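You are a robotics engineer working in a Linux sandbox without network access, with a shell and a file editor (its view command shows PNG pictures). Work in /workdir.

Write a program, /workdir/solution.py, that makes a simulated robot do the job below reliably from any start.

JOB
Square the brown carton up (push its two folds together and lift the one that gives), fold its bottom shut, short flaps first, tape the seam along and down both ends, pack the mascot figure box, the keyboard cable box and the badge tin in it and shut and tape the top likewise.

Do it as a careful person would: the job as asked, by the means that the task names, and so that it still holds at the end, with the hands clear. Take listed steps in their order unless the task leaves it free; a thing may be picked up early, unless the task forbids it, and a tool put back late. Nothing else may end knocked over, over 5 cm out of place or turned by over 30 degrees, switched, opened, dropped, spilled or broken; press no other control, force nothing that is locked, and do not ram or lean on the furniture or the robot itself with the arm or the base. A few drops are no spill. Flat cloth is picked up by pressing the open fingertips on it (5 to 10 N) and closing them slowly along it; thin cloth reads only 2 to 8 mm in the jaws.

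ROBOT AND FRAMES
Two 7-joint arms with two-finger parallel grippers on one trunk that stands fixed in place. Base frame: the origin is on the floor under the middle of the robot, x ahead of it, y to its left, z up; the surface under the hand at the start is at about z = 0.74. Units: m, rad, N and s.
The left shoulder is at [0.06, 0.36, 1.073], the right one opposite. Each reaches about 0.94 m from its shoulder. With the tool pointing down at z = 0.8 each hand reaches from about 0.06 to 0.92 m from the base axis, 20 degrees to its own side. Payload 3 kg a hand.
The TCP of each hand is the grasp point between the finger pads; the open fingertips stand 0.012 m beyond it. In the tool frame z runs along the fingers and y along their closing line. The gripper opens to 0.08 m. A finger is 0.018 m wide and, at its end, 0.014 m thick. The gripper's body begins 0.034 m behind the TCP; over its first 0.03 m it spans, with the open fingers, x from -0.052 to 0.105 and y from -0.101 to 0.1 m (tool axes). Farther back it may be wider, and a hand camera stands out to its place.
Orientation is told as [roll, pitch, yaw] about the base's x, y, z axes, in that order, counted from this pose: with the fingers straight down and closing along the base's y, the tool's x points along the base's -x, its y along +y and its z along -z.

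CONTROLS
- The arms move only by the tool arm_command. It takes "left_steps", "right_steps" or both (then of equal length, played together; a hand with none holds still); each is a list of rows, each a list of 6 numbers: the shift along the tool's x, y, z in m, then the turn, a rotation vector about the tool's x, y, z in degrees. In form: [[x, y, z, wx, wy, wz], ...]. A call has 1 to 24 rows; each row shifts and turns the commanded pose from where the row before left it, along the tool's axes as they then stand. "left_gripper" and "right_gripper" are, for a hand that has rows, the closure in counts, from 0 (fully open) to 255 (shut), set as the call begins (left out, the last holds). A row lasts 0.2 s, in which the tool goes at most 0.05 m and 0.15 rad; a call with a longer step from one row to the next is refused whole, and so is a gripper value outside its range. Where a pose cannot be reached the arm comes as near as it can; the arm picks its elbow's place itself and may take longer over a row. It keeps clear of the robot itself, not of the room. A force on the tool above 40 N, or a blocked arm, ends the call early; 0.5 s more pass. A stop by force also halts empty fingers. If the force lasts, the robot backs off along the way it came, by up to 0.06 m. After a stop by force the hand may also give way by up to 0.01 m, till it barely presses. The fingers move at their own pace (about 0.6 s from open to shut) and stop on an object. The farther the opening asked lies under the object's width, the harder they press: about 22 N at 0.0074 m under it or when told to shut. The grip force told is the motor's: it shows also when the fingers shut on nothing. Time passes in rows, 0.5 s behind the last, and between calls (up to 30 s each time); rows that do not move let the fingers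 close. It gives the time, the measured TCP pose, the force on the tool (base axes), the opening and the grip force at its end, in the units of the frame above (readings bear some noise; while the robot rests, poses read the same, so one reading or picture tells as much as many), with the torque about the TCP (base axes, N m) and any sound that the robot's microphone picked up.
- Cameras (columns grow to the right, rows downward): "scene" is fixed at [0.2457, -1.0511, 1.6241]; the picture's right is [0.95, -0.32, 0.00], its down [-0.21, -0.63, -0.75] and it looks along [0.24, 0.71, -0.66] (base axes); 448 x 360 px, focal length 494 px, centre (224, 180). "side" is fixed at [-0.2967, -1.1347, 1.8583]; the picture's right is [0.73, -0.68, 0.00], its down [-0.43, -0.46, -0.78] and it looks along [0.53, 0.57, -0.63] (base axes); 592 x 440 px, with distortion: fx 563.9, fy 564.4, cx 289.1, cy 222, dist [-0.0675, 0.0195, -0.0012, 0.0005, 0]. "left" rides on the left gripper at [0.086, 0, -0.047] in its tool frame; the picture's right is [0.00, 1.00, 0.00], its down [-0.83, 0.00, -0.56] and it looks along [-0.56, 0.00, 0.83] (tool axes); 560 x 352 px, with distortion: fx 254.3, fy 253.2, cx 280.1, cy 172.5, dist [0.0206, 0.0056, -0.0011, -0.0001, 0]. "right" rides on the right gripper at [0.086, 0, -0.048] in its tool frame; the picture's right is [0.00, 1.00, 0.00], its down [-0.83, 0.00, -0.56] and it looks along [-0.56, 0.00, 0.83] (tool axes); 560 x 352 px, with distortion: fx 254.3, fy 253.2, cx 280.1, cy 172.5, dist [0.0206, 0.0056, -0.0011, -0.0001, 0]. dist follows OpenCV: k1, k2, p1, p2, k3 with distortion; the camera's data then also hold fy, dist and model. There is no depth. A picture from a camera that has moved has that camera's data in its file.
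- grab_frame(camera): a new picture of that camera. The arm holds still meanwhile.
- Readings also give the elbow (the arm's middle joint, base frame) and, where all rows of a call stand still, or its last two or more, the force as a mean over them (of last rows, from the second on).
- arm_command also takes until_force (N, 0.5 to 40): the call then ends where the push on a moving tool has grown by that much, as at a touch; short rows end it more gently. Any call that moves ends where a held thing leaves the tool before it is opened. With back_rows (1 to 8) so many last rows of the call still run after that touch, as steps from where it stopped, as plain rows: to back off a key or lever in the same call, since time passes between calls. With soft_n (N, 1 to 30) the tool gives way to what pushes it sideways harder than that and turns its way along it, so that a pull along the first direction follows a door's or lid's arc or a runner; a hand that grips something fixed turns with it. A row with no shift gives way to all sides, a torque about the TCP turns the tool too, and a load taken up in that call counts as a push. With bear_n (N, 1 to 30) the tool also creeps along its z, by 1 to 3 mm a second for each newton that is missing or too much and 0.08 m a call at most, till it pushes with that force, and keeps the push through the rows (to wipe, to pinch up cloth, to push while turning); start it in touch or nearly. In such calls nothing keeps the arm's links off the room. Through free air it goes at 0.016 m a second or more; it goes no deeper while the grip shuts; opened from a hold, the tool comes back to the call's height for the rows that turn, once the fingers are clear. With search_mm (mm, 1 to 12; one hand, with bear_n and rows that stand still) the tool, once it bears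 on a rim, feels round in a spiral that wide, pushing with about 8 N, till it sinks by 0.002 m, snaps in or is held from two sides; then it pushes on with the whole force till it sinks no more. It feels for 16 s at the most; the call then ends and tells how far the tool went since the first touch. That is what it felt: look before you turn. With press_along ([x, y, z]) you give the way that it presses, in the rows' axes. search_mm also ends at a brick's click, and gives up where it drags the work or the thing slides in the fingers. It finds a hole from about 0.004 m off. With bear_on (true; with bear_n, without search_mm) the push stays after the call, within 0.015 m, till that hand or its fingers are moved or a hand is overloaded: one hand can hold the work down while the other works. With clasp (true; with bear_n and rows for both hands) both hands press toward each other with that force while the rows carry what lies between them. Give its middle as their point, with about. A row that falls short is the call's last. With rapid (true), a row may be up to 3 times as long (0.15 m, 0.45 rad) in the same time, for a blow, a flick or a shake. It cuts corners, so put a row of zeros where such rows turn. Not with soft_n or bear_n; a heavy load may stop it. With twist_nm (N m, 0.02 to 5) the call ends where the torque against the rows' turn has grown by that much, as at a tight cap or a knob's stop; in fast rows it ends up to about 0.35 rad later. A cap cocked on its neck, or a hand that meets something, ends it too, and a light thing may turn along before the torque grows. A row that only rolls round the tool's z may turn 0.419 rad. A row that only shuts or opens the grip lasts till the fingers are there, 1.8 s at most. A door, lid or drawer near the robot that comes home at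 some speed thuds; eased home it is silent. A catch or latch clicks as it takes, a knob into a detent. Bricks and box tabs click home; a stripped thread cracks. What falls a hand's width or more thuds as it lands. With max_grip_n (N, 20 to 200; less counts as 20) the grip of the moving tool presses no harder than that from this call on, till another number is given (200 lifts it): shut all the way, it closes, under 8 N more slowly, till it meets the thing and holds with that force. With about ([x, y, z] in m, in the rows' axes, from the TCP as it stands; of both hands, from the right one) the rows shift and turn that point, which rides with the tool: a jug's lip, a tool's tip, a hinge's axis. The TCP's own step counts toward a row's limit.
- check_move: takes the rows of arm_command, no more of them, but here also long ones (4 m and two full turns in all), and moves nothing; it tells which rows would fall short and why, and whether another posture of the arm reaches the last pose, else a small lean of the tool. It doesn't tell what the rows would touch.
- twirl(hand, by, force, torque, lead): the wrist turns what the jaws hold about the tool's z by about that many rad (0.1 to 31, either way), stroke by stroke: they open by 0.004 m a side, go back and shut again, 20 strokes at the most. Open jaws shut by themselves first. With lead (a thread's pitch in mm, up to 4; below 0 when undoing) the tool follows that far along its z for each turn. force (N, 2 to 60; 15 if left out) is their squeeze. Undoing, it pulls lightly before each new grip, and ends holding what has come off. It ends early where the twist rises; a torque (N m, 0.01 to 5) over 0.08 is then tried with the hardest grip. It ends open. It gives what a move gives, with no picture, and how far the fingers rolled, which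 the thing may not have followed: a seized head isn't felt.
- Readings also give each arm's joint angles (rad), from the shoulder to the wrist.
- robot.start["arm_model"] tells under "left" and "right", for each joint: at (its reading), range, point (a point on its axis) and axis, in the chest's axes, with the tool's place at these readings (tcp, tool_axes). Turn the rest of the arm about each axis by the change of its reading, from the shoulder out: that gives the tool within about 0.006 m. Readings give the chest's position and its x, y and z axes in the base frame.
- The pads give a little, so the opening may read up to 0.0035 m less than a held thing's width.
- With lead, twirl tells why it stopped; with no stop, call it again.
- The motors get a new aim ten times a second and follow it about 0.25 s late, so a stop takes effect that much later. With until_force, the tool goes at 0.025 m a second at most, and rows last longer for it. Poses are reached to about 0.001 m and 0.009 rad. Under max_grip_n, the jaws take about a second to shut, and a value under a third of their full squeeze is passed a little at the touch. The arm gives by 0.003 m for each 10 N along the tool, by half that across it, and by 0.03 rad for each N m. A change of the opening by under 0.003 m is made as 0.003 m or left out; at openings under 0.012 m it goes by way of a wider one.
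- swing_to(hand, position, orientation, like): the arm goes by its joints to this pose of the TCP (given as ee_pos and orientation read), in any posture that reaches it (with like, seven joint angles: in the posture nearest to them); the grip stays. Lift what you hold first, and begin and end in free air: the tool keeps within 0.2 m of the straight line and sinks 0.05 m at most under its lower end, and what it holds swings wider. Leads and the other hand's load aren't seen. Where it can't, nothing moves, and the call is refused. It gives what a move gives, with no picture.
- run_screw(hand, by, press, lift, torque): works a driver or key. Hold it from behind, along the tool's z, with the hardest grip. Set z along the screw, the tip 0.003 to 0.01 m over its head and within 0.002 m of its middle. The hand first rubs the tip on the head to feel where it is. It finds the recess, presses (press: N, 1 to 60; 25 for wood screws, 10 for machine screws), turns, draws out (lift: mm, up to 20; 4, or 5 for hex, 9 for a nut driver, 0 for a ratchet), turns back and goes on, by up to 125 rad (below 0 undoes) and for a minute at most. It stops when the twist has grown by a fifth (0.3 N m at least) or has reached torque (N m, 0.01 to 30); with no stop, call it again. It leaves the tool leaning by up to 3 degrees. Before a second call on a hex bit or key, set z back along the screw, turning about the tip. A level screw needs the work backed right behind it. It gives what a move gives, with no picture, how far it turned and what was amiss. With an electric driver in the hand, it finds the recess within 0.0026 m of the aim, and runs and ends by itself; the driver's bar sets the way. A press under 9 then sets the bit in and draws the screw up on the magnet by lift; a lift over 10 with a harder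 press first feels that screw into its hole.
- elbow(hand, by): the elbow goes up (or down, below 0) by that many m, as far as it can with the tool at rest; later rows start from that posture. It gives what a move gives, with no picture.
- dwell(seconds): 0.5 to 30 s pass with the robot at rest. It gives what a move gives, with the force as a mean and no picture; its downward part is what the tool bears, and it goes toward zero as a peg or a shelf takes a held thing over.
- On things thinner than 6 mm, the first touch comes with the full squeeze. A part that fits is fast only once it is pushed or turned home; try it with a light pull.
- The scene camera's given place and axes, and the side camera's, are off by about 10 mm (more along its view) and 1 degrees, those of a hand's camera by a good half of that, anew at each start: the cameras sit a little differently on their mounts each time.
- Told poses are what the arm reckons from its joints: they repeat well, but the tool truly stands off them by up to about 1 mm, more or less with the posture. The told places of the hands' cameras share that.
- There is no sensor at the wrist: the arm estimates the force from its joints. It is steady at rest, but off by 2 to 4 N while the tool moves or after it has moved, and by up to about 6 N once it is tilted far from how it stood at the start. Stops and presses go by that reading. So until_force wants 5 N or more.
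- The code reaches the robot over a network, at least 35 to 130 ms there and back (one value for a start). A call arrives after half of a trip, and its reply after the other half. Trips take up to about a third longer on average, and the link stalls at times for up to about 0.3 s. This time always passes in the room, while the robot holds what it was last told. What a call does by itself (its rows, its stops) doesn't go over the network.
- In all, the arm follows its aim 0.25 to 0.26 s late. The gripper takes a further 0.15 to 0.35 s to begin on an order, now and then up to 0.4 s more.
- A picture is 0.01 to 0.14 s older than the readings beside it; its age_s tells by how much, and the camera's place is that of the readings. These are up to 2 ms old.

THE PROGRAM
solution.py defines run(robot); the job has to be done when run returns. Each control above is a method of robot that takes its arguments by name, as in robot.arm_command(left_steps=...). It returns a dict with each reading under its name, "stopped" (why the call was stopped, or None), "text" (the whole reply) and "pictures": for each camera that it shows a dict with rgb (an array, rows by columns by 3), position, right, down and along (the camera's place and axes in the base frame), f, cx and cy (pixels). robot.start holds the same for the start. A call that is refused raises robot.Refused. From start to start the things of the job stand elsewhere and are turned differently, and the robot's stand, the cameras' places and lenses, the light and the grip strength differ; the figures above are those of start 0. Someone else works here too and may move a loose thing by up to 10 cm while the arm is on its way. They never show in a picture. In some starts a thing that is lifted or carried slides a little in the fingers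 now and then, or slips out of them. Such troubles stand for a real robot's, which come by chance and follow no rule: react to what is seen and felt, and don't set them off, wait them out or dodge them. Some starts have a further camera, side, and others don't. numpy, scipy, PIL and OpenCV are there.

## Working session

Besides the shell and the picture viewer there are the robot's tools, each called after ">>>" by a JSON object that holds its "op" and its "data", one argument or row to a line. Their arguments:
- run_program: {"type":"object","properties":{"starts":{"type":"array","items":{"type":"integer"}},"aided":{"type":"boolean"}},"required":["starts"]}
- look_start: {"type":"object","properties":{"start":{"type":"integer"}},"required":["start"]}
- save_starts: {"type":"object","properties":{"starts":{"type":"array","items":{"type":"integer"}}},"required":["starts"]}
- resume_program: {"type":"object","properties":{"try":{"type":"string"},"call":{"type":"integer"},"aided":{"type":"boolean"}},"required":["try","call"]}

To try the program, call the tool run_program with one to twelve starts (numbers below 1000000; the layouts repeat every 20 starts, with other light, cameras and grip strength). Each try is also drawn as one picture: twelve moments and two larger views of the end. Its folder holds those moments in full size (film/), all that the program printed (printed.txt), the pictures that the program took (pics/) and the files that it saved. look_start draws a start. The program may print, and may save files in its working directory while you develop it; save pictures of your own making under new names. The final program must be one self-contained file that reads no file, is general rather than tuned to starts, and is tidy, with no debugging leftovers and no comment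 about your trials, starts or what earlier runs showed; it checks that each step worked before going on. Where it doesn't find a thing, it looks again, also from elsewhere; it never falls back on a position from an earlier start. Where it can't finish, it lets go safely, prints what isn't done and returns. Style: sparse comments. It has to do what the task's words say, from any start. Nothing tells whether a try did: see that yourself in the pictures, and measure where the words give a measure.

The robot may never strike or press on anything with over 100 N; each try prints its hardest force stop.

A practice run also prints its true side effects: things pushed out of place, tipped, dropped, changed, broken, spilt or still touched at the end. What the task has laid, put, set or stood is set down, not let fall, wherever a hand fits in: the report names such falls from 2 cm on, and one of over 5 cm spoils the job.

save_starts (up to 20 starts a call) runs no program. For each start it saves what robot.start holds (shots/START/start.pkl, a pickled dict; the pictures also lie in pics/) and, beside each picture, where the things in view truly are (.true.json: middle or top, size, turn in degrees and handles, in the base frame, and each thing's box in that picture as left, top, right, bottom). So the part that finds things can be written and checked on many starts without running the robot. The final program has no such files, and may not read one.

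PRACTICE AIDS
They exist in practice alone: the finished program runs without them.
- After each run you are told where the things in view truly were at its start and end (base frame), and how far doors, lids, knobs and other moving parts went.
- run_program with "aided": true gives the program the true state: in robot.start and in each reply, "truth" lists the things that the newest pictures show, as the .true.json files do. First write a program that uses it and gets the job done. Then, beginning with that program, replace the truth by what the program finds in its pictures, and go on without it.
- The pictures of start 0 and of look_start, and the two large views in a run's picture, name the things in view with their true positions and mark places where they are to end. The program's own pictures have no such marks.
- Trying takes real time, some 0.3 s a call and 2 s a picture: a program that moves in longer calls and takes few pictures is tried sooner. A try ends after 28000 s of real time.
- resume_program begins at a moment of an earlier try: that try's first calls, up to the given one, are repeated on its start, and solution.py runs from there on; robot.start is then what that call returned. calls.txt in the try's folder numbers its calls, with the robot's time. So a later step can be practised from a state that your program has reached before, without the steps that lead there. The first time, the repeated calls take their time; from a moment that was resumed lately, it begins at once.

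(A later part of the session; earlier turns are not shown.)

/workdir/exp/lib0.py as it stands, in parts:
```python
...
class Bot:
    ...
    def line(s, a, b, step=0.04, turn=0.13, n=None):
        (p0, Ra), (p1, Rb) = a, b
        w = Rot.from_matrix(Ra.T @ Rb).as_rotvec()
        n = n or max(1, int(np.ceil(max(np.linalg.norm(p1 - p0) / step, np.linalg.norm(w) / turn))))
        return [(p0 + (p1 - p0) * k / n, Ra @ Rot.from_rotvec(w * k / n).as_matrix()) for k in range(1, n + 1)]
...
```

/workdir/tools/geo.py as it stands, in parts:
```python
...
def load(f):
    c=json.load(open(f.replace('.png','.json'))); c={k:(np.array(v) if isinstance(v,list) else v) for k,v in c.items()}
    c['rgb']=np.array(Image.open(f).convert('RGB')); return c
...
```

```bash
cd /workdir && ls . exp tools runs && cat exp/lib0.py && cat exp/e6.py
```

```text
.:
__pycache__
exp
mk.sh
pics
runs
shots
solution.py
start0
tools
v

exp:
e1.py
e2.py
e3.py
e4.py
e5.py
e6.py
lib0.py

runs:
002_start0
003_start8
004_start8
005_start8
006_start8
007_start8
008_start8
009_start8

tools:
ba0.py
geo.py
mont.py
import time
import numpy as np
import cv2
from scipy.spatial.transform import Rotation as Rot
np.set_printoptions(precision=4, suppress=True, linewidth=160)

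R0 = np.diag([-1.0, 1.0, -1.0])
X, Y, Z = np.eye(3)
CAM_AT = np.array([0.086, 0, -0.0475])
CAM_AXES = np.array([[0, 1, 0], [-0.8264, 0, -0.563], [-0.563, 0, 0.8264]]).T

def V(*a): return np.array(a, float)
def unit(v): return np.asarray(v, float) / np.linalg.norm(v)
def rot(axis, deg): return Rot.from_rotvec(unit(axis) * np.radians(deg)).as_matrix()
def from_rpy(o): return Rot.from_euler('xyz', o).as_matrix() @ R0
def to_rpy(R): return Rot.from_matrix(R @ R0).as_euler('xyz')
def down(yaw=0): return rot(Z, yaw) @ R0
def frame(z, x=None, y=None):
    z = unit(z)
    if x is not None:
        x = unit(x - z * (x @ z)); return np.column_stack([x, np.cross(z, x), z])
    y = unit(y - z * (y @ z)); return np.column_stack([np.cross(y, z), y, z])
def cam_pose(eye, at, right):
    a = unit(at - eye); r = unit(right - a * (right @ a))
    R = np.column_stack([r, np.cross(a, r), a]) @ CAM_AXES.T
    R = Rot.from_matrix(R).as_matrix()
    return eye - R @ CAM_AT, R

class Bot:
    def __init__(s, robot):
        s.r = robot; s.last = robot.start; s.cmd = {}
        s.truth = {}; s.log = open('truth.jsonl','w')
        s.take(robot.start)
        for h in ('left', 'right'): s.cmd[h] = s.pose(h)
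    def take(s, o):
        if 'left_ee_pos' in o: s.last = o
        tr = o.get('truth')
        if tr:
            if isinstance(tr, dict): tr = tr.get('things', tr)
            for t in tr: s.truth[t['name']] = t
            import json; s.log.write(json.dumps({'t':o.get('t'),'things':tr})+'\n'); s.log.flush()
        return o
    def pose(s, h): return np.array(s.last[h + '_ee_pos'], float), from_rpy(s.last[h + '_orientation'])
    def force(s, h): return np.array(s.last[h + '_force'], float)
    def q(s, h): return np.array(s.last[h + '_joint angles'], float)
    def info(s, tag='', hands='lr', q=False):
        o = s.last
        print(f"[{tag}] t={o['t']:.1f}", (o.get('stopped') or '')[:110])
        for h in ('left', 'right'):
            if h[0] in hands: print('   ', h[0], s.pose(h)[0], 'err', ((s.pose(h)[0] - s.cmd[h][0]) * 1000).round(1), 'F', s.force(h), *(('q', s.q(h).round(2)) if q else ()))
    def swing(s, h, p, R, like=None):
        kw = {} if like is None else {'like': [float(v) for v in like]}
        o = s.take(s.r.swing_to(hand=h, position=[float(v) for v in p], orientation=[float(v) for v in to_rpy(R)], **kw))
        s.cmd[h] = (np.array(p, float), R)
        return o
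    def rows(s, h, poses):
        p0, Ra = s.cmd[h]; out = []
        for p, R in poses:
            out.append([float(v) for v in np.r_[Ra.T @ (p - p0), np.degrees(Rot.from_matrix(Ra.T @ R).as_rotvec())]])
            p0, Ra = p, R
        return out
    def play(s, paths, grip=None, **kw):
        n = max(len(v) for v in paths.values())
        paths = {h: list(v) + [v[-1]] * (n - len(v)) for h, v in paths.items()}
        for i in range(0, n, 24):
            a = dict(kw)
            for h, v in paths.items():
                a[h + '_steps'] = s.rows(h, v[i:i + 24])
                if grip and h in grip and i == 0: a[h + '_gripper'] = int(grip[h])
            o = s.take(s.r.arm_command(**a))
            for h, v in paths.items(): s.cmd[h] = v[i:i + 24][-1]
            if o['stopped'] or 'bear_n' in kw or 'soft_n' in kw:
                for h in paths: s.cmd[h] = s.pose(h)
                if o['stopped']: break
        return o
    def line(s, a, b, step=0.04, turn=0.13, n=None):
        (p0, Ra), (p1, Rb) = a, b
        w = Rot.from_matrix(Ra.T @ Rb).as_rotvec()
        n = n or max(1, int(np.ceil(max(np.linalg.norm(p1 - p0) / step, np.linalg.norm(w) / turn))))
        return [(p0 + (p1 - p0) * k / n, Ra @ Rot.from_rotvec(w * k / n).as_matrix()) for k in range(1, n + 1)]
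    def go(s, step=0.04, turn=0.13, grip=None, **kw):
        """left=/right= one pose or a list of poses; legs are played together."""
        goals = {h: kw.pop(h) for h in ('left', 'right') if h in kw}
        goals = {h: (g if isinstance(g, list) else [g]) for h, g in goals.items()}
        m = max(len(g) for g in goals.values())
        at = {h: s.cmd[h] for h in goals}; paths = {h: [] for h in goals}
        for k in range(m):
            to = {}
            for h, g in goals.items():
                p, R = g[min(k, len(g) - 1)]
                to[h] = (at[h][0] if p is None else np.array(p, float), at[h][1] if R is None else R)
            n = max(len(s.line(at[h], to[h], step, turn)) for h in goals)
            for h in goals: paths[h] += s.line(at[h], to[h], n=n)
            at = to
        return s.play(paths, grip, **kw)
    def grip(s, n=1, **kw):
        g = {h: kw.pop(h) for h in ('left', 'right') if h in kw}
        return s.play({h: [s.cmd[h]] * n for h in g}, g, **kw)
    def pic(s, cam):
        o = s.take(s.r.grab_frame(camera=cam))
        return o['pictures'][cam]
    def show(s, *keys):
        for n, t in s.truth.items():
            if any(k in n for k in keys):
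                print('   T', n, {k: t[k] for k in ('centre', 'yaw', 'tilt', 'now', 'handles', 'top', 'size') if k in t})

def cart(b):
    T=b.truth
    s=' '.join(f"{n[13:].replace(' flap','').replace(' bottom','B').replace(' top','T').replace(' wall','W')}={T[n]['now']:.0f}" for n in sorted(T) if 'now' in T[n])
    c=T.get('brown carton',{})
    print('    C',c.get('centre'),c.get('yaw'),c.get('tilt'),s)
def hdir(d): return V(np.cos(np.radians(d)),np.sin(np.radians(d)),0)
def run(robot):
    b = Bot(robot)
    a=hdir(-76); bb=np.cross(Z,a)
    c=V(0.367,-0.13,0)+0.045*bb; c[2]=0.7433
    B=c+0.105*a
    def state(al,rho,tl,tr,pre,zl,zr):
        L=B+0.21*(-np.cos(np.radians(rho))*a+np.sin(np.radians(rho))*Z)
        R=B+0.15*(np.cos(np.radians(al-rho))*a+np.sin(np.radians(al-rho))*Z)
        RL=rot(bb,-tl)@frame(-Z,x=-a); RR=rot(bb,tr)@frame(-Z,x=a)
        r=0.009+0.0033*min(1,al/60)
        return (L+RL@V(r,0,-zl)+pre*a,RL),(R+RR@V(r,0,-zr)-pre*a,RR)
    k0=np.array([128,54,24,5,.001,.002,.003]); b.cmd['left'],b.cmd['right']=state(*k0)
    b.pic('side')
    for k1 in ([128,54,24,5,.001,.009,.010],None,[105,35,22,0,.001,.009,.010],[80,12,25,0,0,.009,.010],[72,6,20,0,0,.009,.010]):
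        if k1 is None:
            b.take(robot.dwell(seconds=15)); b.info('held'); cart(b); continue
        k1=np.array(k1); S=[state(*(k0+(k1-k0)*x)) for x in np.linspace(0,1,7)[1:]]; k0=k1
        b.play({'left':[s[0] for s in S],'right':[s[1] for s in S]}); b.info(f'a{k1[0]}'); cart(b)
    b.go(left=(b.cmd['left'][0]-0.03*a+0.02*Z,None),right=(b.cmd['right'][0]+0.03*a,None),step=0.01)
    b.go(left=(b.cmd['left'][0]-0.12*a+0.15*Z,None),right=(b.cmd['right'][0]+0.06*Z,None)); b.pic('side'); cart(b)
    al=b.truth['brown carton left wall']['now']; P=V(*b.truth['brown carton back wall']['centre'])+0.085*a+0.0137*Z
    b.go(right=[(P+0.04*Z,None),(P+0.002*Z,None)]); b.info('over','r')
    f=lambda d: 0.15*(np.cos(np.radians(d))*a+np.sin(np.radians(d))*Z)
    for a0,a1 in ((al,80),(80,92),(92,110),(110,130)):
        b.play({'right':[(P+f(d)-f(al)-0.002*Z,b.cmd['right'][1]) for d in np.linspace(a0,a1,7)[1:]]}); b.info(f'drag{a1}','r'); cart(b)
```

>>> {"op": "resume_program", "data": {
  "try": "009_start8",
  "call": 10,
  "aided": true
}}

```text
start 8: the program ran to its end; ended at 56 s after 14 calls; force stops 0; side effects: prize carton back is still touched; picture: runs/010_start8/film.png
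truly, at the start (base frame, m): mascot figure box middle [0.667, 0.139, 0.767], turned -80.0 degrees; brown carton inside top [0.367, -0.13, 0.818], turned -76.0 degrees; keyboard cable box middle [0.573, 0.13, 0.762], turned -84.0 degrees; badge tin middle [0.478, 0.12, 0.761], turned -84.0 degrees; prize board middle [0.573, 0.13, 0.743], turned -84.0 degrees; brown carton back top flap middle [0.533, -0.243, 0.751], turned to 0.0 degrees (shut 90.0, open 0.0); brown carton back wall middle [0.447, -0.264, 0.751], turned to 178.0 degrees (shut 90.0, open 0.0); brown carton left top flap middle [0.485, -0.069, 0.748], turned to 0.0 degrees (shut 90.0, open 0.0); purple lead middle [0.605, 0.345, 0.743]; brown carton front top flap middle [0.496, -0.097, 0.742], turned to 0.0 degrees (shut 90.0, open 0.0); brown carton back bottom flap middle [0.361, -0.286, 0.751], turned to 0.0 degrees (shut 90.0, open 0.0); brown carton right bottom flap middle [0.372, -0.314, 0.744], turned to -0.0 degrees (shut 90.0, open 0.0); brown carton left wall middle [0.403, -0.09, 0.748], turned to 2.0 degrees (shut 90.0, open 0.0); blue lead middle [0.684, 0.345, 0.743]; red tape gun middle [0.513, -0.494, 0.769], turned 0.0 degrees; carton leaflet middle [0.805, -0.258, 0.873], turned -87.0 degrees
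truly, at the end (base frame, m): brown carton middle [0.397, -0.054, 0.742], turned -84.0 degrees; mascot figure box middle [0.672, 0.146, 0.767], turned -82.0 degrees; keyboard cable box middle [0.577, 0.14, 0.762], turned -86.0 degrees; badge tin middle [0.482, 0.133, 0.761], turned -86.0 degrees; brown carton back wall middle [0.408, -0.151, 0.86], turned to 130.6 degrees (shut 90.0, open 0.0); brown carton back top flap middle [0.496, -0.141, 0.86], turned to 0.0 degrees (shut 90.0, open 0.0); brown carton back bottom flap middle [0.32, -0.16, 0.86], turned to 0.0 degrees (shut 90.0, open 0.0); brown carton right wall middle [0.414, -0.208, 0.799], turned to 49.4 degrees (shut 90.0, open 0.0); brown carton left wall middle [0.391, 0.003, 0.802], turned to 49.4 degrees (shut 90.0, open 0.0); brown carton right top flap middle [0.498, -0.199, 0.799], turned to -0.0 degrees (shut 90.0, open 0.0); brown carton right bottom flap middle [0.33, -0.217, 0.799], turned to -0.0 degrees (shut 90.0, open 0.0); brown carton left top flap middle [0.476, 0.012, 0.802], turned to 0.0 degrees (shut 90.0, open 0.0); brown carton left bottom flap middle [0.307, -0.006, 0.802], turned to 0.0 degrees (shut 90.0, open 0.0); brown carton front top flap middle [0.486, -0.045, 0.742], turned to 0.6 degrees (shut 90.0, open 0.0); brown carton front bottom flap middle [0.309, -0.064, 0.742], turned to 0.1 degrees (shut 90.0, open 0.0); prize board middle [0.577, 0.14, 0.743], turned -86.0 degrees
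truly, parts that move: brown carton back top flap turns from 90 (shut) to 0 (open) degrees: 0 at the start, 0 to 0 on the way, 0 at the end; brown carton back wall turns from 90 (shut) to 0 (open) degrees: 178 at the start, 51.2 to 178 on the way, 130.6 at the end; brown carton left top flap turns from 90 (shut) to 0 (open) degrees: 0 at the start, 0 to 0 on the way, 0 at the end; brown carton front top flap turns from 90 (shut) to 0 (open) degrees: 0 at the start, 0 to 0.6 on the way, 0.6 at the end; brown carton back bottom flap turns from 90 (shut) to 0 (open) degrees: 0 at the start, 0 to 0 on the way, 0 at the end; brown carton right bottom flap turns from 90 (shut) to 0 (open) degrees: -0 at the start, -0 to -0 on the way, -0 at the end; brown carton left wall turns from 90 (shut) to 0 (open) degrees: 2 at the start, 2 to 128.8 on the way, 49.4 at the end; brown carton left bottom flap turns from 90 (shut) to 0 (open) degrees: 0 at the start, 0 to 0 on the way, 0 at the end
 -0.2729  0.8975] err [ 0.2 -0.   1.1] F [ 2.4 -2.5 -1.1]
    C [0.421, -0.162, 0.826] -76.0 54 backB=0 backT=0 backW=51 frontB=0 frontT=0 leftB=0 leftT=0 leftW=129 rightB=-0 rightT=-0 rightW=129
[held] t=37.4 
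    l [ 0.403  -0.0874  0.9167] err [0.2 0.3 0.3] F [-0.5  0.3  0.5]
    r [ 0.4491 -0.2729  0.8973] err [ 0.1 -0.   0.9] F [ 2.1 -1.9 -1.5]
    C [0.421, -0.161, 0.825] -76.0 53 backB=0 backT=0 backW=52 frontB=0 frontT=0 leftB=0 leftT=0 leftW=128 rightB=-0 rightT=-0 rightW=128
[a105.0] t=39.3 
    l [ 0.3904 -0.0402  0.8679] err [-0.7  0.5  0.4] F [-0.8  0.4 -1.4]
    r [ 0.4508 -0.2821  0.8947] err [-0.4 -0.4  0.4] F [2.8 0.4 0.2]
    C [0.415, -0.137, 0.801] -76.0 35 backB=0 backT=0 backW=75 frontB=0 frontT=0 leftB=0 leftT=0 leftW=105 rightB=-0 rightT=-0 rightW=105
[a80.0] t=41.1 
    l [ 0.3822 -0.0067  0.7904] err [-0.6  0.5  0.5] F [-0.9  0.1 -2. ]
    r [ 0.4526 -0.287   0.8933] err [-0.   0.5  0.9] F [ 0.9  0.1 -1.4]
    C [0.411, -0.121, 0.762] -76.0 11 backB=0 backT=0 backW=102 frontB=0 frontT=0 leftB=0 leftT=0 leftW=78 rightB=-0 rightT=-0 rightW=78
[a72.0] t=43.0 
    l [ 0.3816 -0.0037  0.77  ] err [-0.4  0.4  0.5] F [-1.1 -0.4 -0.6]
    r [ 0.4537 -0.2922  0.891 ] err [-0.1 -0.1  0.7] F [0.3 1.  2. ]
    C [0.411, -0.12, 0.742] -76.0 0 backB=0 backT=0 backW=114 frontB=0 frontT=0 leftB=0 leftT=0 leftW=66 rightB=-0 rightT=-0 rightW=66
    C [0.411, -0.119, 0.742] -76.0 0 backB=0 backT=0 backW=114 frontB=0 frontT=0 leftB=0 leftT=0 leftW=66 rightB=-0 rightT=-0 rightW=66
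[over] t=48.7 
    r [ 0.4465 -0.2619  0.899 ] err [-0.1 -0.4  1.3] F [ 0.1  1.3 -0.7]
[drag80] t=50.6 
    r [ 0.4377 -0.2273  0.9051] err [-0.3 -0.2  0.5] F [ 3.5 -2.8 -2. ]
    C [0.411, -0.119, 0.742] -76.0 0 backB=0 backT=0 backW=114 frontB=0 frontT=0 leftB=0 leftT=0 leftW=66 rightB=-0 rightT=-0 rightW=66
[drag92] t=52.4 
    r [ 0.4304 -0.1968  0.9077] err [-0.  -0.1  0.9] F [ 0.1  0.4 -0.5]
    C [0.411, -0.119, 0.742] -76.0 0 backB=0 backT=0 backW=114 frontB=0 frontT=0 leftB=0 leftT=0 leftW=66 rightB=-0 rightT=-0 rightW=66
[drag110] t=54.2 
    r [ 0.4193 -0.1522  0.8981] err [ 0.  -0.2  0.3] F [ 0.  -0.6 -0.8]
    C [0.411, -0.119, 0.742] -76.0 0 backB=0 backT=0 backW=114 frontB=0 frontT=0 leftB=0 leftT=0 leftW=66 rightB=-0 rightT=-0 rightW=66
[drag130] t=56.1 
    r [ 0.408  -0.1092  0.8734] err [-0.4 -0.9  1.6] F [ 0.7 -2.9  3.9]
    C [0.397, -0.054, 0.742] -84.0 0 backB=0 backT=0 backW=130 frontB=0 frontT=1 leftB=0 leftT=0 leftW=50 rightB=-0 rightT=-0 rightW=50
```

View /workdir/runs/010_start8/film.png

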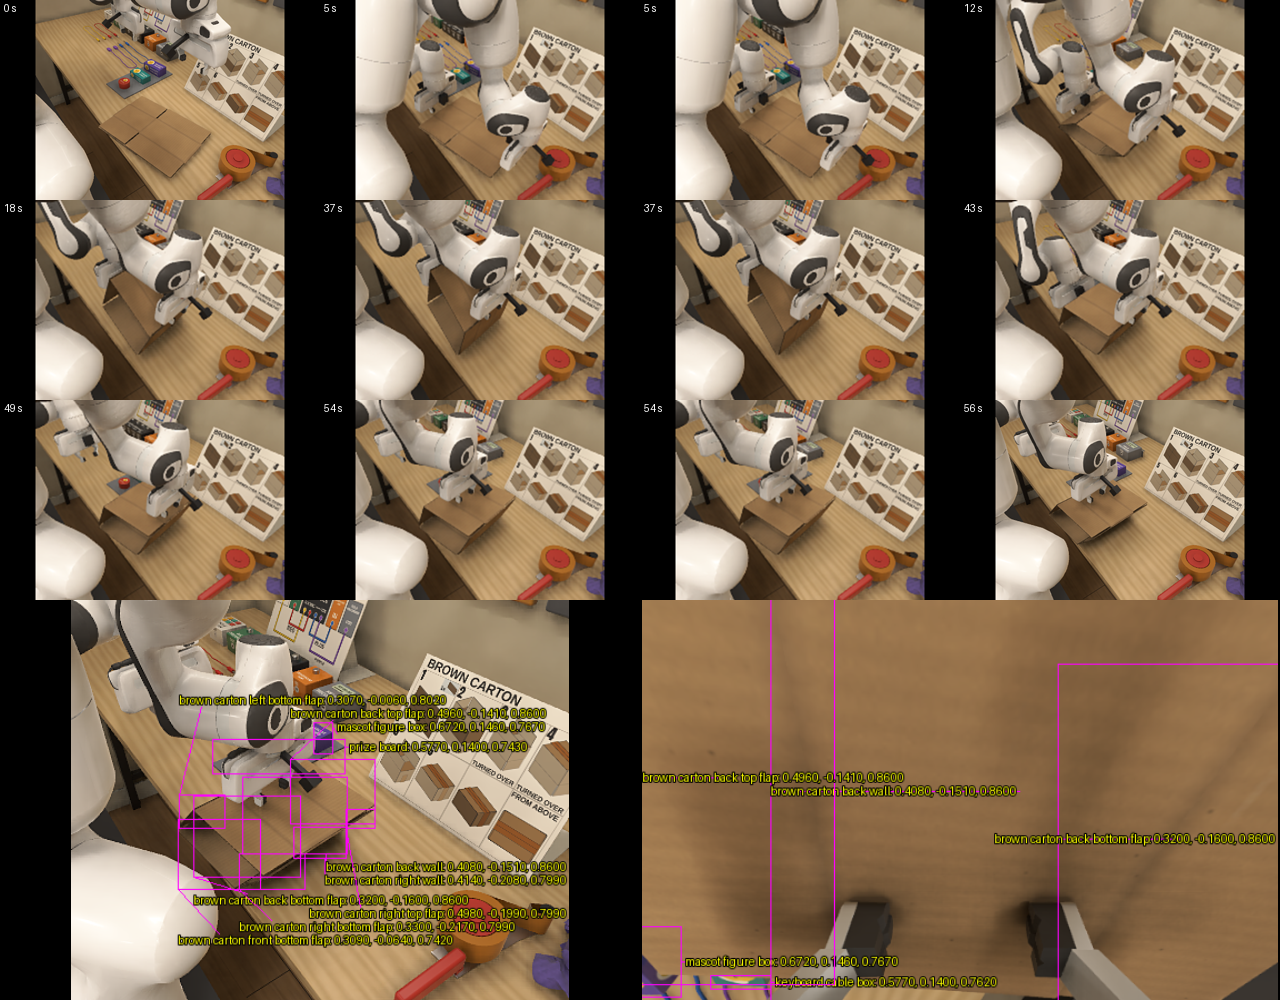

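```bash
cd /workdir && cat runs/010_start8/printed.txt | head -30; ls runs/010_start8 runs/010_start8/film start0/pics
```

```text
[a128.0] t=21.8 
    l [ 0.403  -0.0875  0.9166] err [0.2 0.2 0.2] F [-0.2  0.9  0.5]
    r [ 0.4492 -0.2729  0.8975] err [ 0.2 -0.   1.1] F [ 2.4 -2.5 -1.1]
    C [0.421, -0.162, 0.826] -76.0 54 backB=0 backT=0 backW=51 frontB=0 frontT=0 leftB=0 leftT=0 leftW=129 rightB=-0 rightT=-0 rightW=129
[held] t=37.4 
    l [ 0.403  -0.0874  0.9167] err [0.2 0.3 0.3] F [-0.5  0.3  0.5]
    r [ 0.4491 -0.2729  0.8973] err [ 0.1 -0.   0.9] F [ 2.1 -1.9 -1.5]
    C [0.421, -0.161, 0.825] -76.0 53 backB=0 backT=0 backW=52 frontB=0 frontT=0 leftB=0 leftT=0 leftW=128 rightB=-0 rightT=-0 rightW=128
[a105.0] t=39.3 
    l [ 0.3904 -0.0402  0.8679] err [-0.7  0.5  0.4] F [-0.8  0.4 -1.4]
    r [ 0.4508 -0.2821  0.8947] err [-0.4 -0.4  0.4] F [2.8 0.4 0.2]
    C [0.415, -0.137, 0.801] -76.0 35 backB=0 backT=0 backW=75 frontB=0 frontT=0 leftB=0 leftT=0 leftW=105 rightB=-0 rightT=-0 rightW=105
[a80.0] t=41.1 
    l [ 0.3822 -0.0067  0.7904] err [-0.6  0.5  0.5] F [-0.9  0.1 -2. ]
    r [ 0.4526 -0.287   0.8933] err [-0.   0.5  0.9] F [ 0.9  0.1 -1.4]
    C [0.411, -0.121, 0.762] -76.0 11 backB=0 backT=0 backW=102 frontB=0 frontT=0 leftB=0 leftT=0 leftW=78 rightB=-0 rightT=-0 rightW=78
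[a72.0] t=43.0 
    l [ 0.3816 -0.0037  0.77  ] err [-0.4  0.4  0.5] F [-1.1 -0.4 -0.6]
    r [ 0.4537 -0.2922  0.891 ] err [-0.1 -0.1  0.7] F [0.3 1.  2. ]
    C [0.411, -0.12, 0.742] -76.0 0 backB=0 backT=0 backW=114 frontB=0 frontT=0 leftB=0 leftT=0 leftW=66 rightB=-0 rightT=-0 rightW=66
    C [0.411, -0.119, 0.742] -76.0 0 backB=0 backT=0 backW=114 frontB=0 frontT=0 leftB=0 leftT=0 leftW=66 rightB=-0 rightT=-0 rightW=66
[over] t=48.7 
    r [ 0.4465 -0.2619  0.899 ] err [-0.1 -0.4  1.3] F [ 0.1  1.3 -0.7]
[drag80] t=50.6 
    r [ 0.4377 -0.2273  0.9051] err [-0.3 -0.2  0.5] F [ 3.5 -2.8 -2. ]
    C [0.411, -0.119, 0.742] -76.0 0 backB=0 backT=0 backW=114 frontB=0 frontT=0 leftB=0 leftT=0 leftW=66 rightB=-0 rightT=-0 rightW=66
[drag92] t=52.4 
    r [ 0.4304 -0.1968  0.9077] err [-0.  -0.1  0.9] F [ 0.1  0.4 -0.5]
    C [0.411, -0.119, 0.742] -76.0 0 backB=0 backT=0 backW=114 frontB=0 frontT=0 leftB=0 leftT=0 leftW=66 rightB=-0 rightT=-0 rightW=66
[drag110] t=54.2 
runs/010_start8:
calls.txt
film
film.png
pics
printed.txt
solution.py
truth.jsonl

runs/010_start8/film:
00_0s.png
01_5s.png
02_5s.png
03_12s.png
04_18s.png
05_37s.png
06_37s.png
07_43s.png
08_49s.png
09_54s.png
10_54s.png
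11_56s.png

start0/pics:
000_left.json
000_left.png
000_right.json
000_right.png
000_scene.json
000_scene.png
000_side.json
000_side.png
```

```bash
cd /workdir
python3 - <<'E'
import pickle, json, numpy as np
np.set_printoptions(precision=4, suppress=True, linewidth=160)
s=pickle.load(open('shots/8/start.pkl','rb'))
m=s['arm_model']
print(type(m), m.keys() if isinstance(m,dict) else '')
print(json.dumps(m['right'],default=lambda a:np.asarray(a).tolist())[:2500])
print({k:v for k,v in s.items() if k not in('pictures','arm_model','text')})
E
ls shots/8 shots/8/pics; python3 -c "
import json
for f in ['shots/8/pics/000_side.true.json','shots/8/pics/000_right.true.json']:
    try:
        d=json.load(open(f))
    except Exception as e: print(e); continue
    for t in (d if isinstance(d,list) else d['things']):
        if 'gun' in t['name']: print(t)
"
```

```text
<class 'dict'> dict_keys(['left', 'right'])
{"at": [0.08029, -0.28972, 0.07994, 2.40576, 0.02758, 1.02608, 0.14329], "range": [[-2.86234, 2.86234], [-1.72788, 1.72788], [-2.86234, 2.86234], [0.10472, 3.03687], [-2.86234, 2.86234], [-0.57596, 3.12414], [-3.64774, 2.07694]], "point": [[0.06, -0.36, 0.0], [0.06, -0.36, 0.0], [-0.03, -0.3672, 0.3028], [0.048, -0.3544, 0.3263], [0.4149, -0.2993, 0.1974], [0.4149, -0.2993, 0.1974], [0.5019, -0.2867, 0.0903]], "axis": [[0.0, 0.0, 1.0], [-0.0803, 0.9968, 0.0], [-0.2848, -0.0229, 0.9583], [-0.1563, 0.9875, -0.0228], [0.8459, 0.1219, -0.5192], [-0.1421, 0.9899, 0.0008], [-0.0014, 0.0006, -1.0]], "slides": [false, false, false, false, false, false, false], "tcp": [0.5017, -0.2866, -0.0097], "tool_axes": [[-1.0, 0.0008, 0.0014], [0.0008, 1.0, 0.0006], [-0.0014, 0.0006, -1.0]]}
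{'stopped': None, 't': 0.0, 'left_ee_pos': [0.5301, 0.1369, 0.987], 'left_orientation': [0.0, 0.0, 0.0], 'left_force': [0.0, 0.0, 0.0], 'left_wrist_torque': [0.0, 0.0, 0.0], 'left_width': 0.0799, 'left_grasp_force': 0.1, 'left_joint angles': [0.349, 0.026, 0.094, 2.269, -0.003, 0.846, 0.447], 'left_elbow': [0.142, 0.3221, 1.387], 'right_ee_pos': [0.5021, -0.2865, 1.0631], 'right_orientation': [0.0, 0.002, 0.0], 'right_force': [0.0, 0.0, 0.0], 'right_wrist_torque': [0.0, 0.0, 0.0], 'right_width': 0.0799, 'right_grasp_force': 0.1, 'right_joint angles': [0.08, -0.29, 0.08, 2.405, 0.028, 1.026, 0.143], 'right_elbow': [0.0479, -0.354, 1.3989], 'chest position': [0.0001, 0.0002, 1.0729], 'chest axes': [[1.0, 0.0004, 0.0], [-0.0004, 1.0, 0.0], [0.0, 0.0, 1.0]]}
shots/8:
pics
start.pkl

shots/8/pics:
000_left.json
000_left.png
000_left.true.json
000_right.json
000_right.png
000_right.true.json
000_scene.json
000_scene.png
000_scene.true.json
000_side.json
000_side.png
000_side.true.json
{'name': 'red tape gun', 'centre': [0.513, -0.494, 0.769], 'size': [0.307, 0.125, 0.058], 'yaw': 0.0, 'tilt': 0, 'foot_top_z': [0.74, 0.798], 'handles': [[0.419, -0.511, 0.769]], 'box': [296, 277, 396, 341]}
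{'name': 'red tape gun', 'centre': [0.513, -0.494, 0.769], 'size': [0.307, 0.125, 0.058], 'yaw': 0.0, 'tilt': 0, 'foot_top_z': [0.74, 0.798], 'handles': [[0.419, -0.511, 0.769]], 'box': [52, -14, 185, 194]}
```

```bash
cd /workdir && ls v | head -80; cat tools/geo.py; cat tools/mont.py; cat exp/e4.py
```

```text
a.png
b.png
x0.npy
import json, numpy as np, cv2
from PIL import Image, ImageDraw
def load(f):
    c=json.load(open(f.replace('.png','.json'))); c={k:(np.array(v) if isinstance(v,list) else v) for k,v in c.items()}
    c['rgb']=np.array(Image.open(f).convert('RGB')); return c
def proj(c,P):
    P=np.asarray(P,float); d=P-c['position']
    z=d@c['along']; x=d@c['right']/z; y=d@c['down']/z
    if 'dist' in c:
        k1,k2,p1,p2,k3=c['dist']; r2=x*x+y*y; s=1+k1*r2+k2*r2**2+k3*r2**3
        x,y=x*s+2*p1*x*y+p2*(r2+2*x*x), y*s+p1*(r2+2*y*y)+2*p2*x*y
    return np.stack([c['f']*x+c['cx'],c.get('fy',c['f'])*y+c['cy']],-1)
def ortho(c,o,u,v,ur,vr,res=0.0005,grid=0.01):
    us=np.arange(ur[0],ur[1],res); vs=np.arange(vr[1],vr[0],-res)
    U,Vv=np.meshgrid(us,vs); P=o+U[...,None]*u+Vv[...,None]*v
    m=proj(c,P).astype(np.float32)
    im=Image.fromarray(cv2.remap(c['rgb'],m[...,0],m[...,1],cv2.INTER_CUBIC)); d=ImageDraw.Draw(im,'RGBA')
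    if grid:
        for k in range(int(np.ceil(ur[0]/grid)),int(ur[1]/grid)+1):
            x=(k*grid-ur[0])/res; d.line([x,0,x,im.height],fill=(0,255,255,130 if k%5==0 else 45)); 
            if k%2==0: d.text((x+1,0),str(round(k*grid*1000)),fill=(0,0,255))
        for k in range(int(np.ceil(vr[0]/grid)),int(vr[1]/grid)+1):
            y=(vr[1]-k*grid)/res; d.line([0,y,im.width,y],fill=(0,255,255,130 if k%5==0 else 45)); 
            if k%2==0: d.text((0,y),str(round(k*grid*1000)),fill=(0,0,255))
    return im
import sys
from PIL import Image, ImageDraw
def mont(files,out,cols=2,scale=1.0,labels=None):
    ims=[Image.open(f).convert('RGB') if isinstance(f,str) else f for f in files]
    ims=[i.resize((int(i.width*scale),int(i.height*scale)),Image.LANCZOS) for i in ims]
    w=max(i.width for i in ims);h=max(i.height for i in ims)
    rows=(len(ims)+cols-1)//cols
    M=Image.new('RGB',(w*cols,h*rows))
    for k,i in enumerate(ims):
        if labels:
            d=ImageDraw.Draw(i); d.rectangle([0,0,7*len(labels[k])+4,12],fill=(0,0,0)); d.text((2,0),labels[k],fill=(255,255,0))
        M.paste(i,((k%cols)*w,(k//cols)*h))
    M.save(out)
if __name__=='__main__':
    out=sys.argv[1];cols=int(sys.argv[2]);sc=float(sys.argv[3]);fs=sys.argv[4:]
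    mont(fs,out,cols,sc,['/'.join(f.split('/')[-3:]) for f in fs])
def run(robot):
    b = Bot(robot)
    t=b.truth['brown carton inside']; a=hdir(t['yaw']); bb=np.cross(Z,a)
    c=V(*t['top'])+0.045*bb; c[2]=0.7433
    B=c+0.105*a
    def state(al,rho,tl,tr,pre,zl,zr):
        L=B+0.21*(-np.cos(np.radians(rho))*a+np.sin(np.radians(rho))*Z)
        R=B+0.15*(np.cos(np.radians(al-rho))*a+np.sin(np.radians(al-rho))*Z)
        RL=rot(bb,-tl)@frame(-Z,x=-a); RR=rot(bb,tr)@frame(-Z,x=a)
        r=0.009+0.0033*min(1,al/60)
        return (L+RL@V(r,0,-zl)+pre*a,RL),(R+RR@V(r,0,-zr)-pre*a,RR)
    keys=np.array([[2,0,0,4,.005,.010,.0098],[10,0,0,4,.005,.010,.0098],[25,0,0,2,.003,.010,.007],[40,0,0,0,.002,.009,.004],
          [60,12,3,0,.001,.006,.003],[90,32,10,0,.001,.003,.003],[128,54,24,5,.001,.002,.003]])
    def at(al): return [np.interp(al,keys[:,0],keys[:,k]) for k in range(7)]
    l,r=state(2,0,0,4,-0.012,.010,.0098)
    b.go(left=(l[0]+0.12*Z,l[1]),right=(r[0]+0.12*Z,r[1]),grip={'left':100,'right':100})
    b.go(left=l,right=r,step=0.02); b.pic('side')
    l,r=state(*at(2)); b.go(left=l,right=r,step=0.004); b.info('squeezed'); cart(b)
    for a0,a1,n in ((2,10,8),(10,40,10),(40,60,6),(60,90,8),(90,110,6),(110,128,6)):
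        S=[state(*at(x)) for x in np.linspace(a0,a1,n+1)[1:]]
        b.play({'left':[s[0] for s in S],'right':[s[1] for s in S]}); b.info(f'a{a1}'); cart(b)
    b.pic('side'); b.pic('scene')
    k0=np.array(at(128))
    for k1 in ([105,35,22,0,.001,.002,.003],[95,20,25,0,.001,.002,.003],[90,12,28,0,0,.002,.003],[80,10,25,0,0,.002,.003]):
        k1=np.array(k1); S=[state(*(k0+(k1-k0)*x)) for x in np.linspace(0,1,7)[1:]]; k0=k1
        b.play({'left':[s[0] for s in S],'right':[s[1] for s in S]}); b.info(f'a{k1[0]}'); cart(b)
    b.go(left=(b.cmd['left'][0]-0.03*a+0.02*Z,None),right=(b.cmd['right'][0]+0.03*a,None),step=0.01); b.pic('side'); cart(b)
```

```bash
cd /workdir && cat > tools/map.py <<'E'
import json,glob,numpy as np
from PIL import Image,ImageDraw
def things(s):
    T={}
    for f in glob.glob(f'shots/{s}/pics/*.true.json'):
        d=json.load(open(f))
        for t in (d if isinstance(d,list) else d['things']): T[t['name']]=t
    return T
if __name__=='__main__':
  S=230;W=int(1.4*S);H=int(1.0*S)
  M=Image.new('RGB',(W*4,H*5),'white')
  for s in range(20):
    im=Image.new('RGB',(W,H),'white');d=ImageDraw.Draw(im)
    px=lambda p:((0.6-p[1])*S,(1.05-p[0])*S)
    for x in np.arange(0.1,1.05,0.1): d.line([px((x,0.6)),px((x,-0.8))],fill=(225,225,225)); d.text(px((x,0.6)),f'{x:.1f}',fill='gray')
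    for y in np.arange(-0.8,0.61,0.2): d.line([px((0,y)),px((1.05,y))],fill=(225,225,225) if abs(y)>.01 else 'gray')
    T=things(s)
    for n,t in T.items():
        if n.startswith('brown carton') and 'inside' not in n: continue
        if 'inside' in n:
            a=np.radians(t['yaw']);A=np.array([np.cos(a),np.sin(a)]);B=np.array([-A[1],A[0]]);c=np.array(t['top'][:2])+.045*B
            P=[c+u*A+v*B for u,v in((-.105,-.125),(.255,-.125),(.255,.125),(-.105,.125))];col='brown'
        else:
            c=np.array(t.get('centre',t.get('top'))[:2]);sz=t.get('size',[.02,.02]);a=np.radians(t.get('yaw',0));A=np.array([np.cos(a),np.sin(a)]);B=np.array([-A[1],A[0]])
            P=[c+u*sz[0]/2*A+v*sz[1]/2*B for u,v in((-1,-1),(1,-1),(1,1),(-1,1))]
            col='red' if 'gun' in n else 'blue' if 'leaflet' in n else 'green' if any(k in n for k in('prize','mascot','cable box','tin')) else 'gray'
        d.polygon([px(p) for p in P],outline=col)
    d.text((W-20,2),str(s),fill='black');d.rectangle([0,0,W-1,H-1],outline='black')
    M.paste(im,((s%4)*W,(s//4)*H))
  M.save('v/a.png')
E
python3 tools/map.py; python3 -c "
import sys; sys.path.insert(0,'tools')
from map import things
import collections
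c=collections.Counter()
for s in range(20):
    for n in things(s): c[n]+=1
print(c)
print(things(8)['carton leaflet'])
"
```

```text
Counter({'mascot figure box': 20, 'brown carton inside': 20, 'keyboard cable box': 20, 'badge tin': 20, 'brown carton back wall': 20, 'brown carton back top flap': 19, 'brown carton': 18, 'brown carton back bottom flap': 18, 'prize board': 17, 'brown carton front top flap': 17, 'brown carton right wall': 15, 'purple lead': 15, 'brown carton right bottom flap': 15, 'brown carton left top flap': 13, 'brown carton left wall': 13, 'red tape gun': 11, 'blue lead': 10, 'brown carton right top flap': 9, 'brown carton front bottom flap': 9, 'brown carton left bottom flap': 8, 'carton leaflet': 6, 'field recorder': 5, 'headphone amp': 2})
{'name': 'carton leaflet', 'centre': [0.805, -0.258, 0.873], 'size': [0.42, 0.193, 0.265], 'yaw': -87.0, 'tilt': 0, 'foot_top_z': [0.74, 1.005], 'box': [-24, 204, 191, 361]}
```

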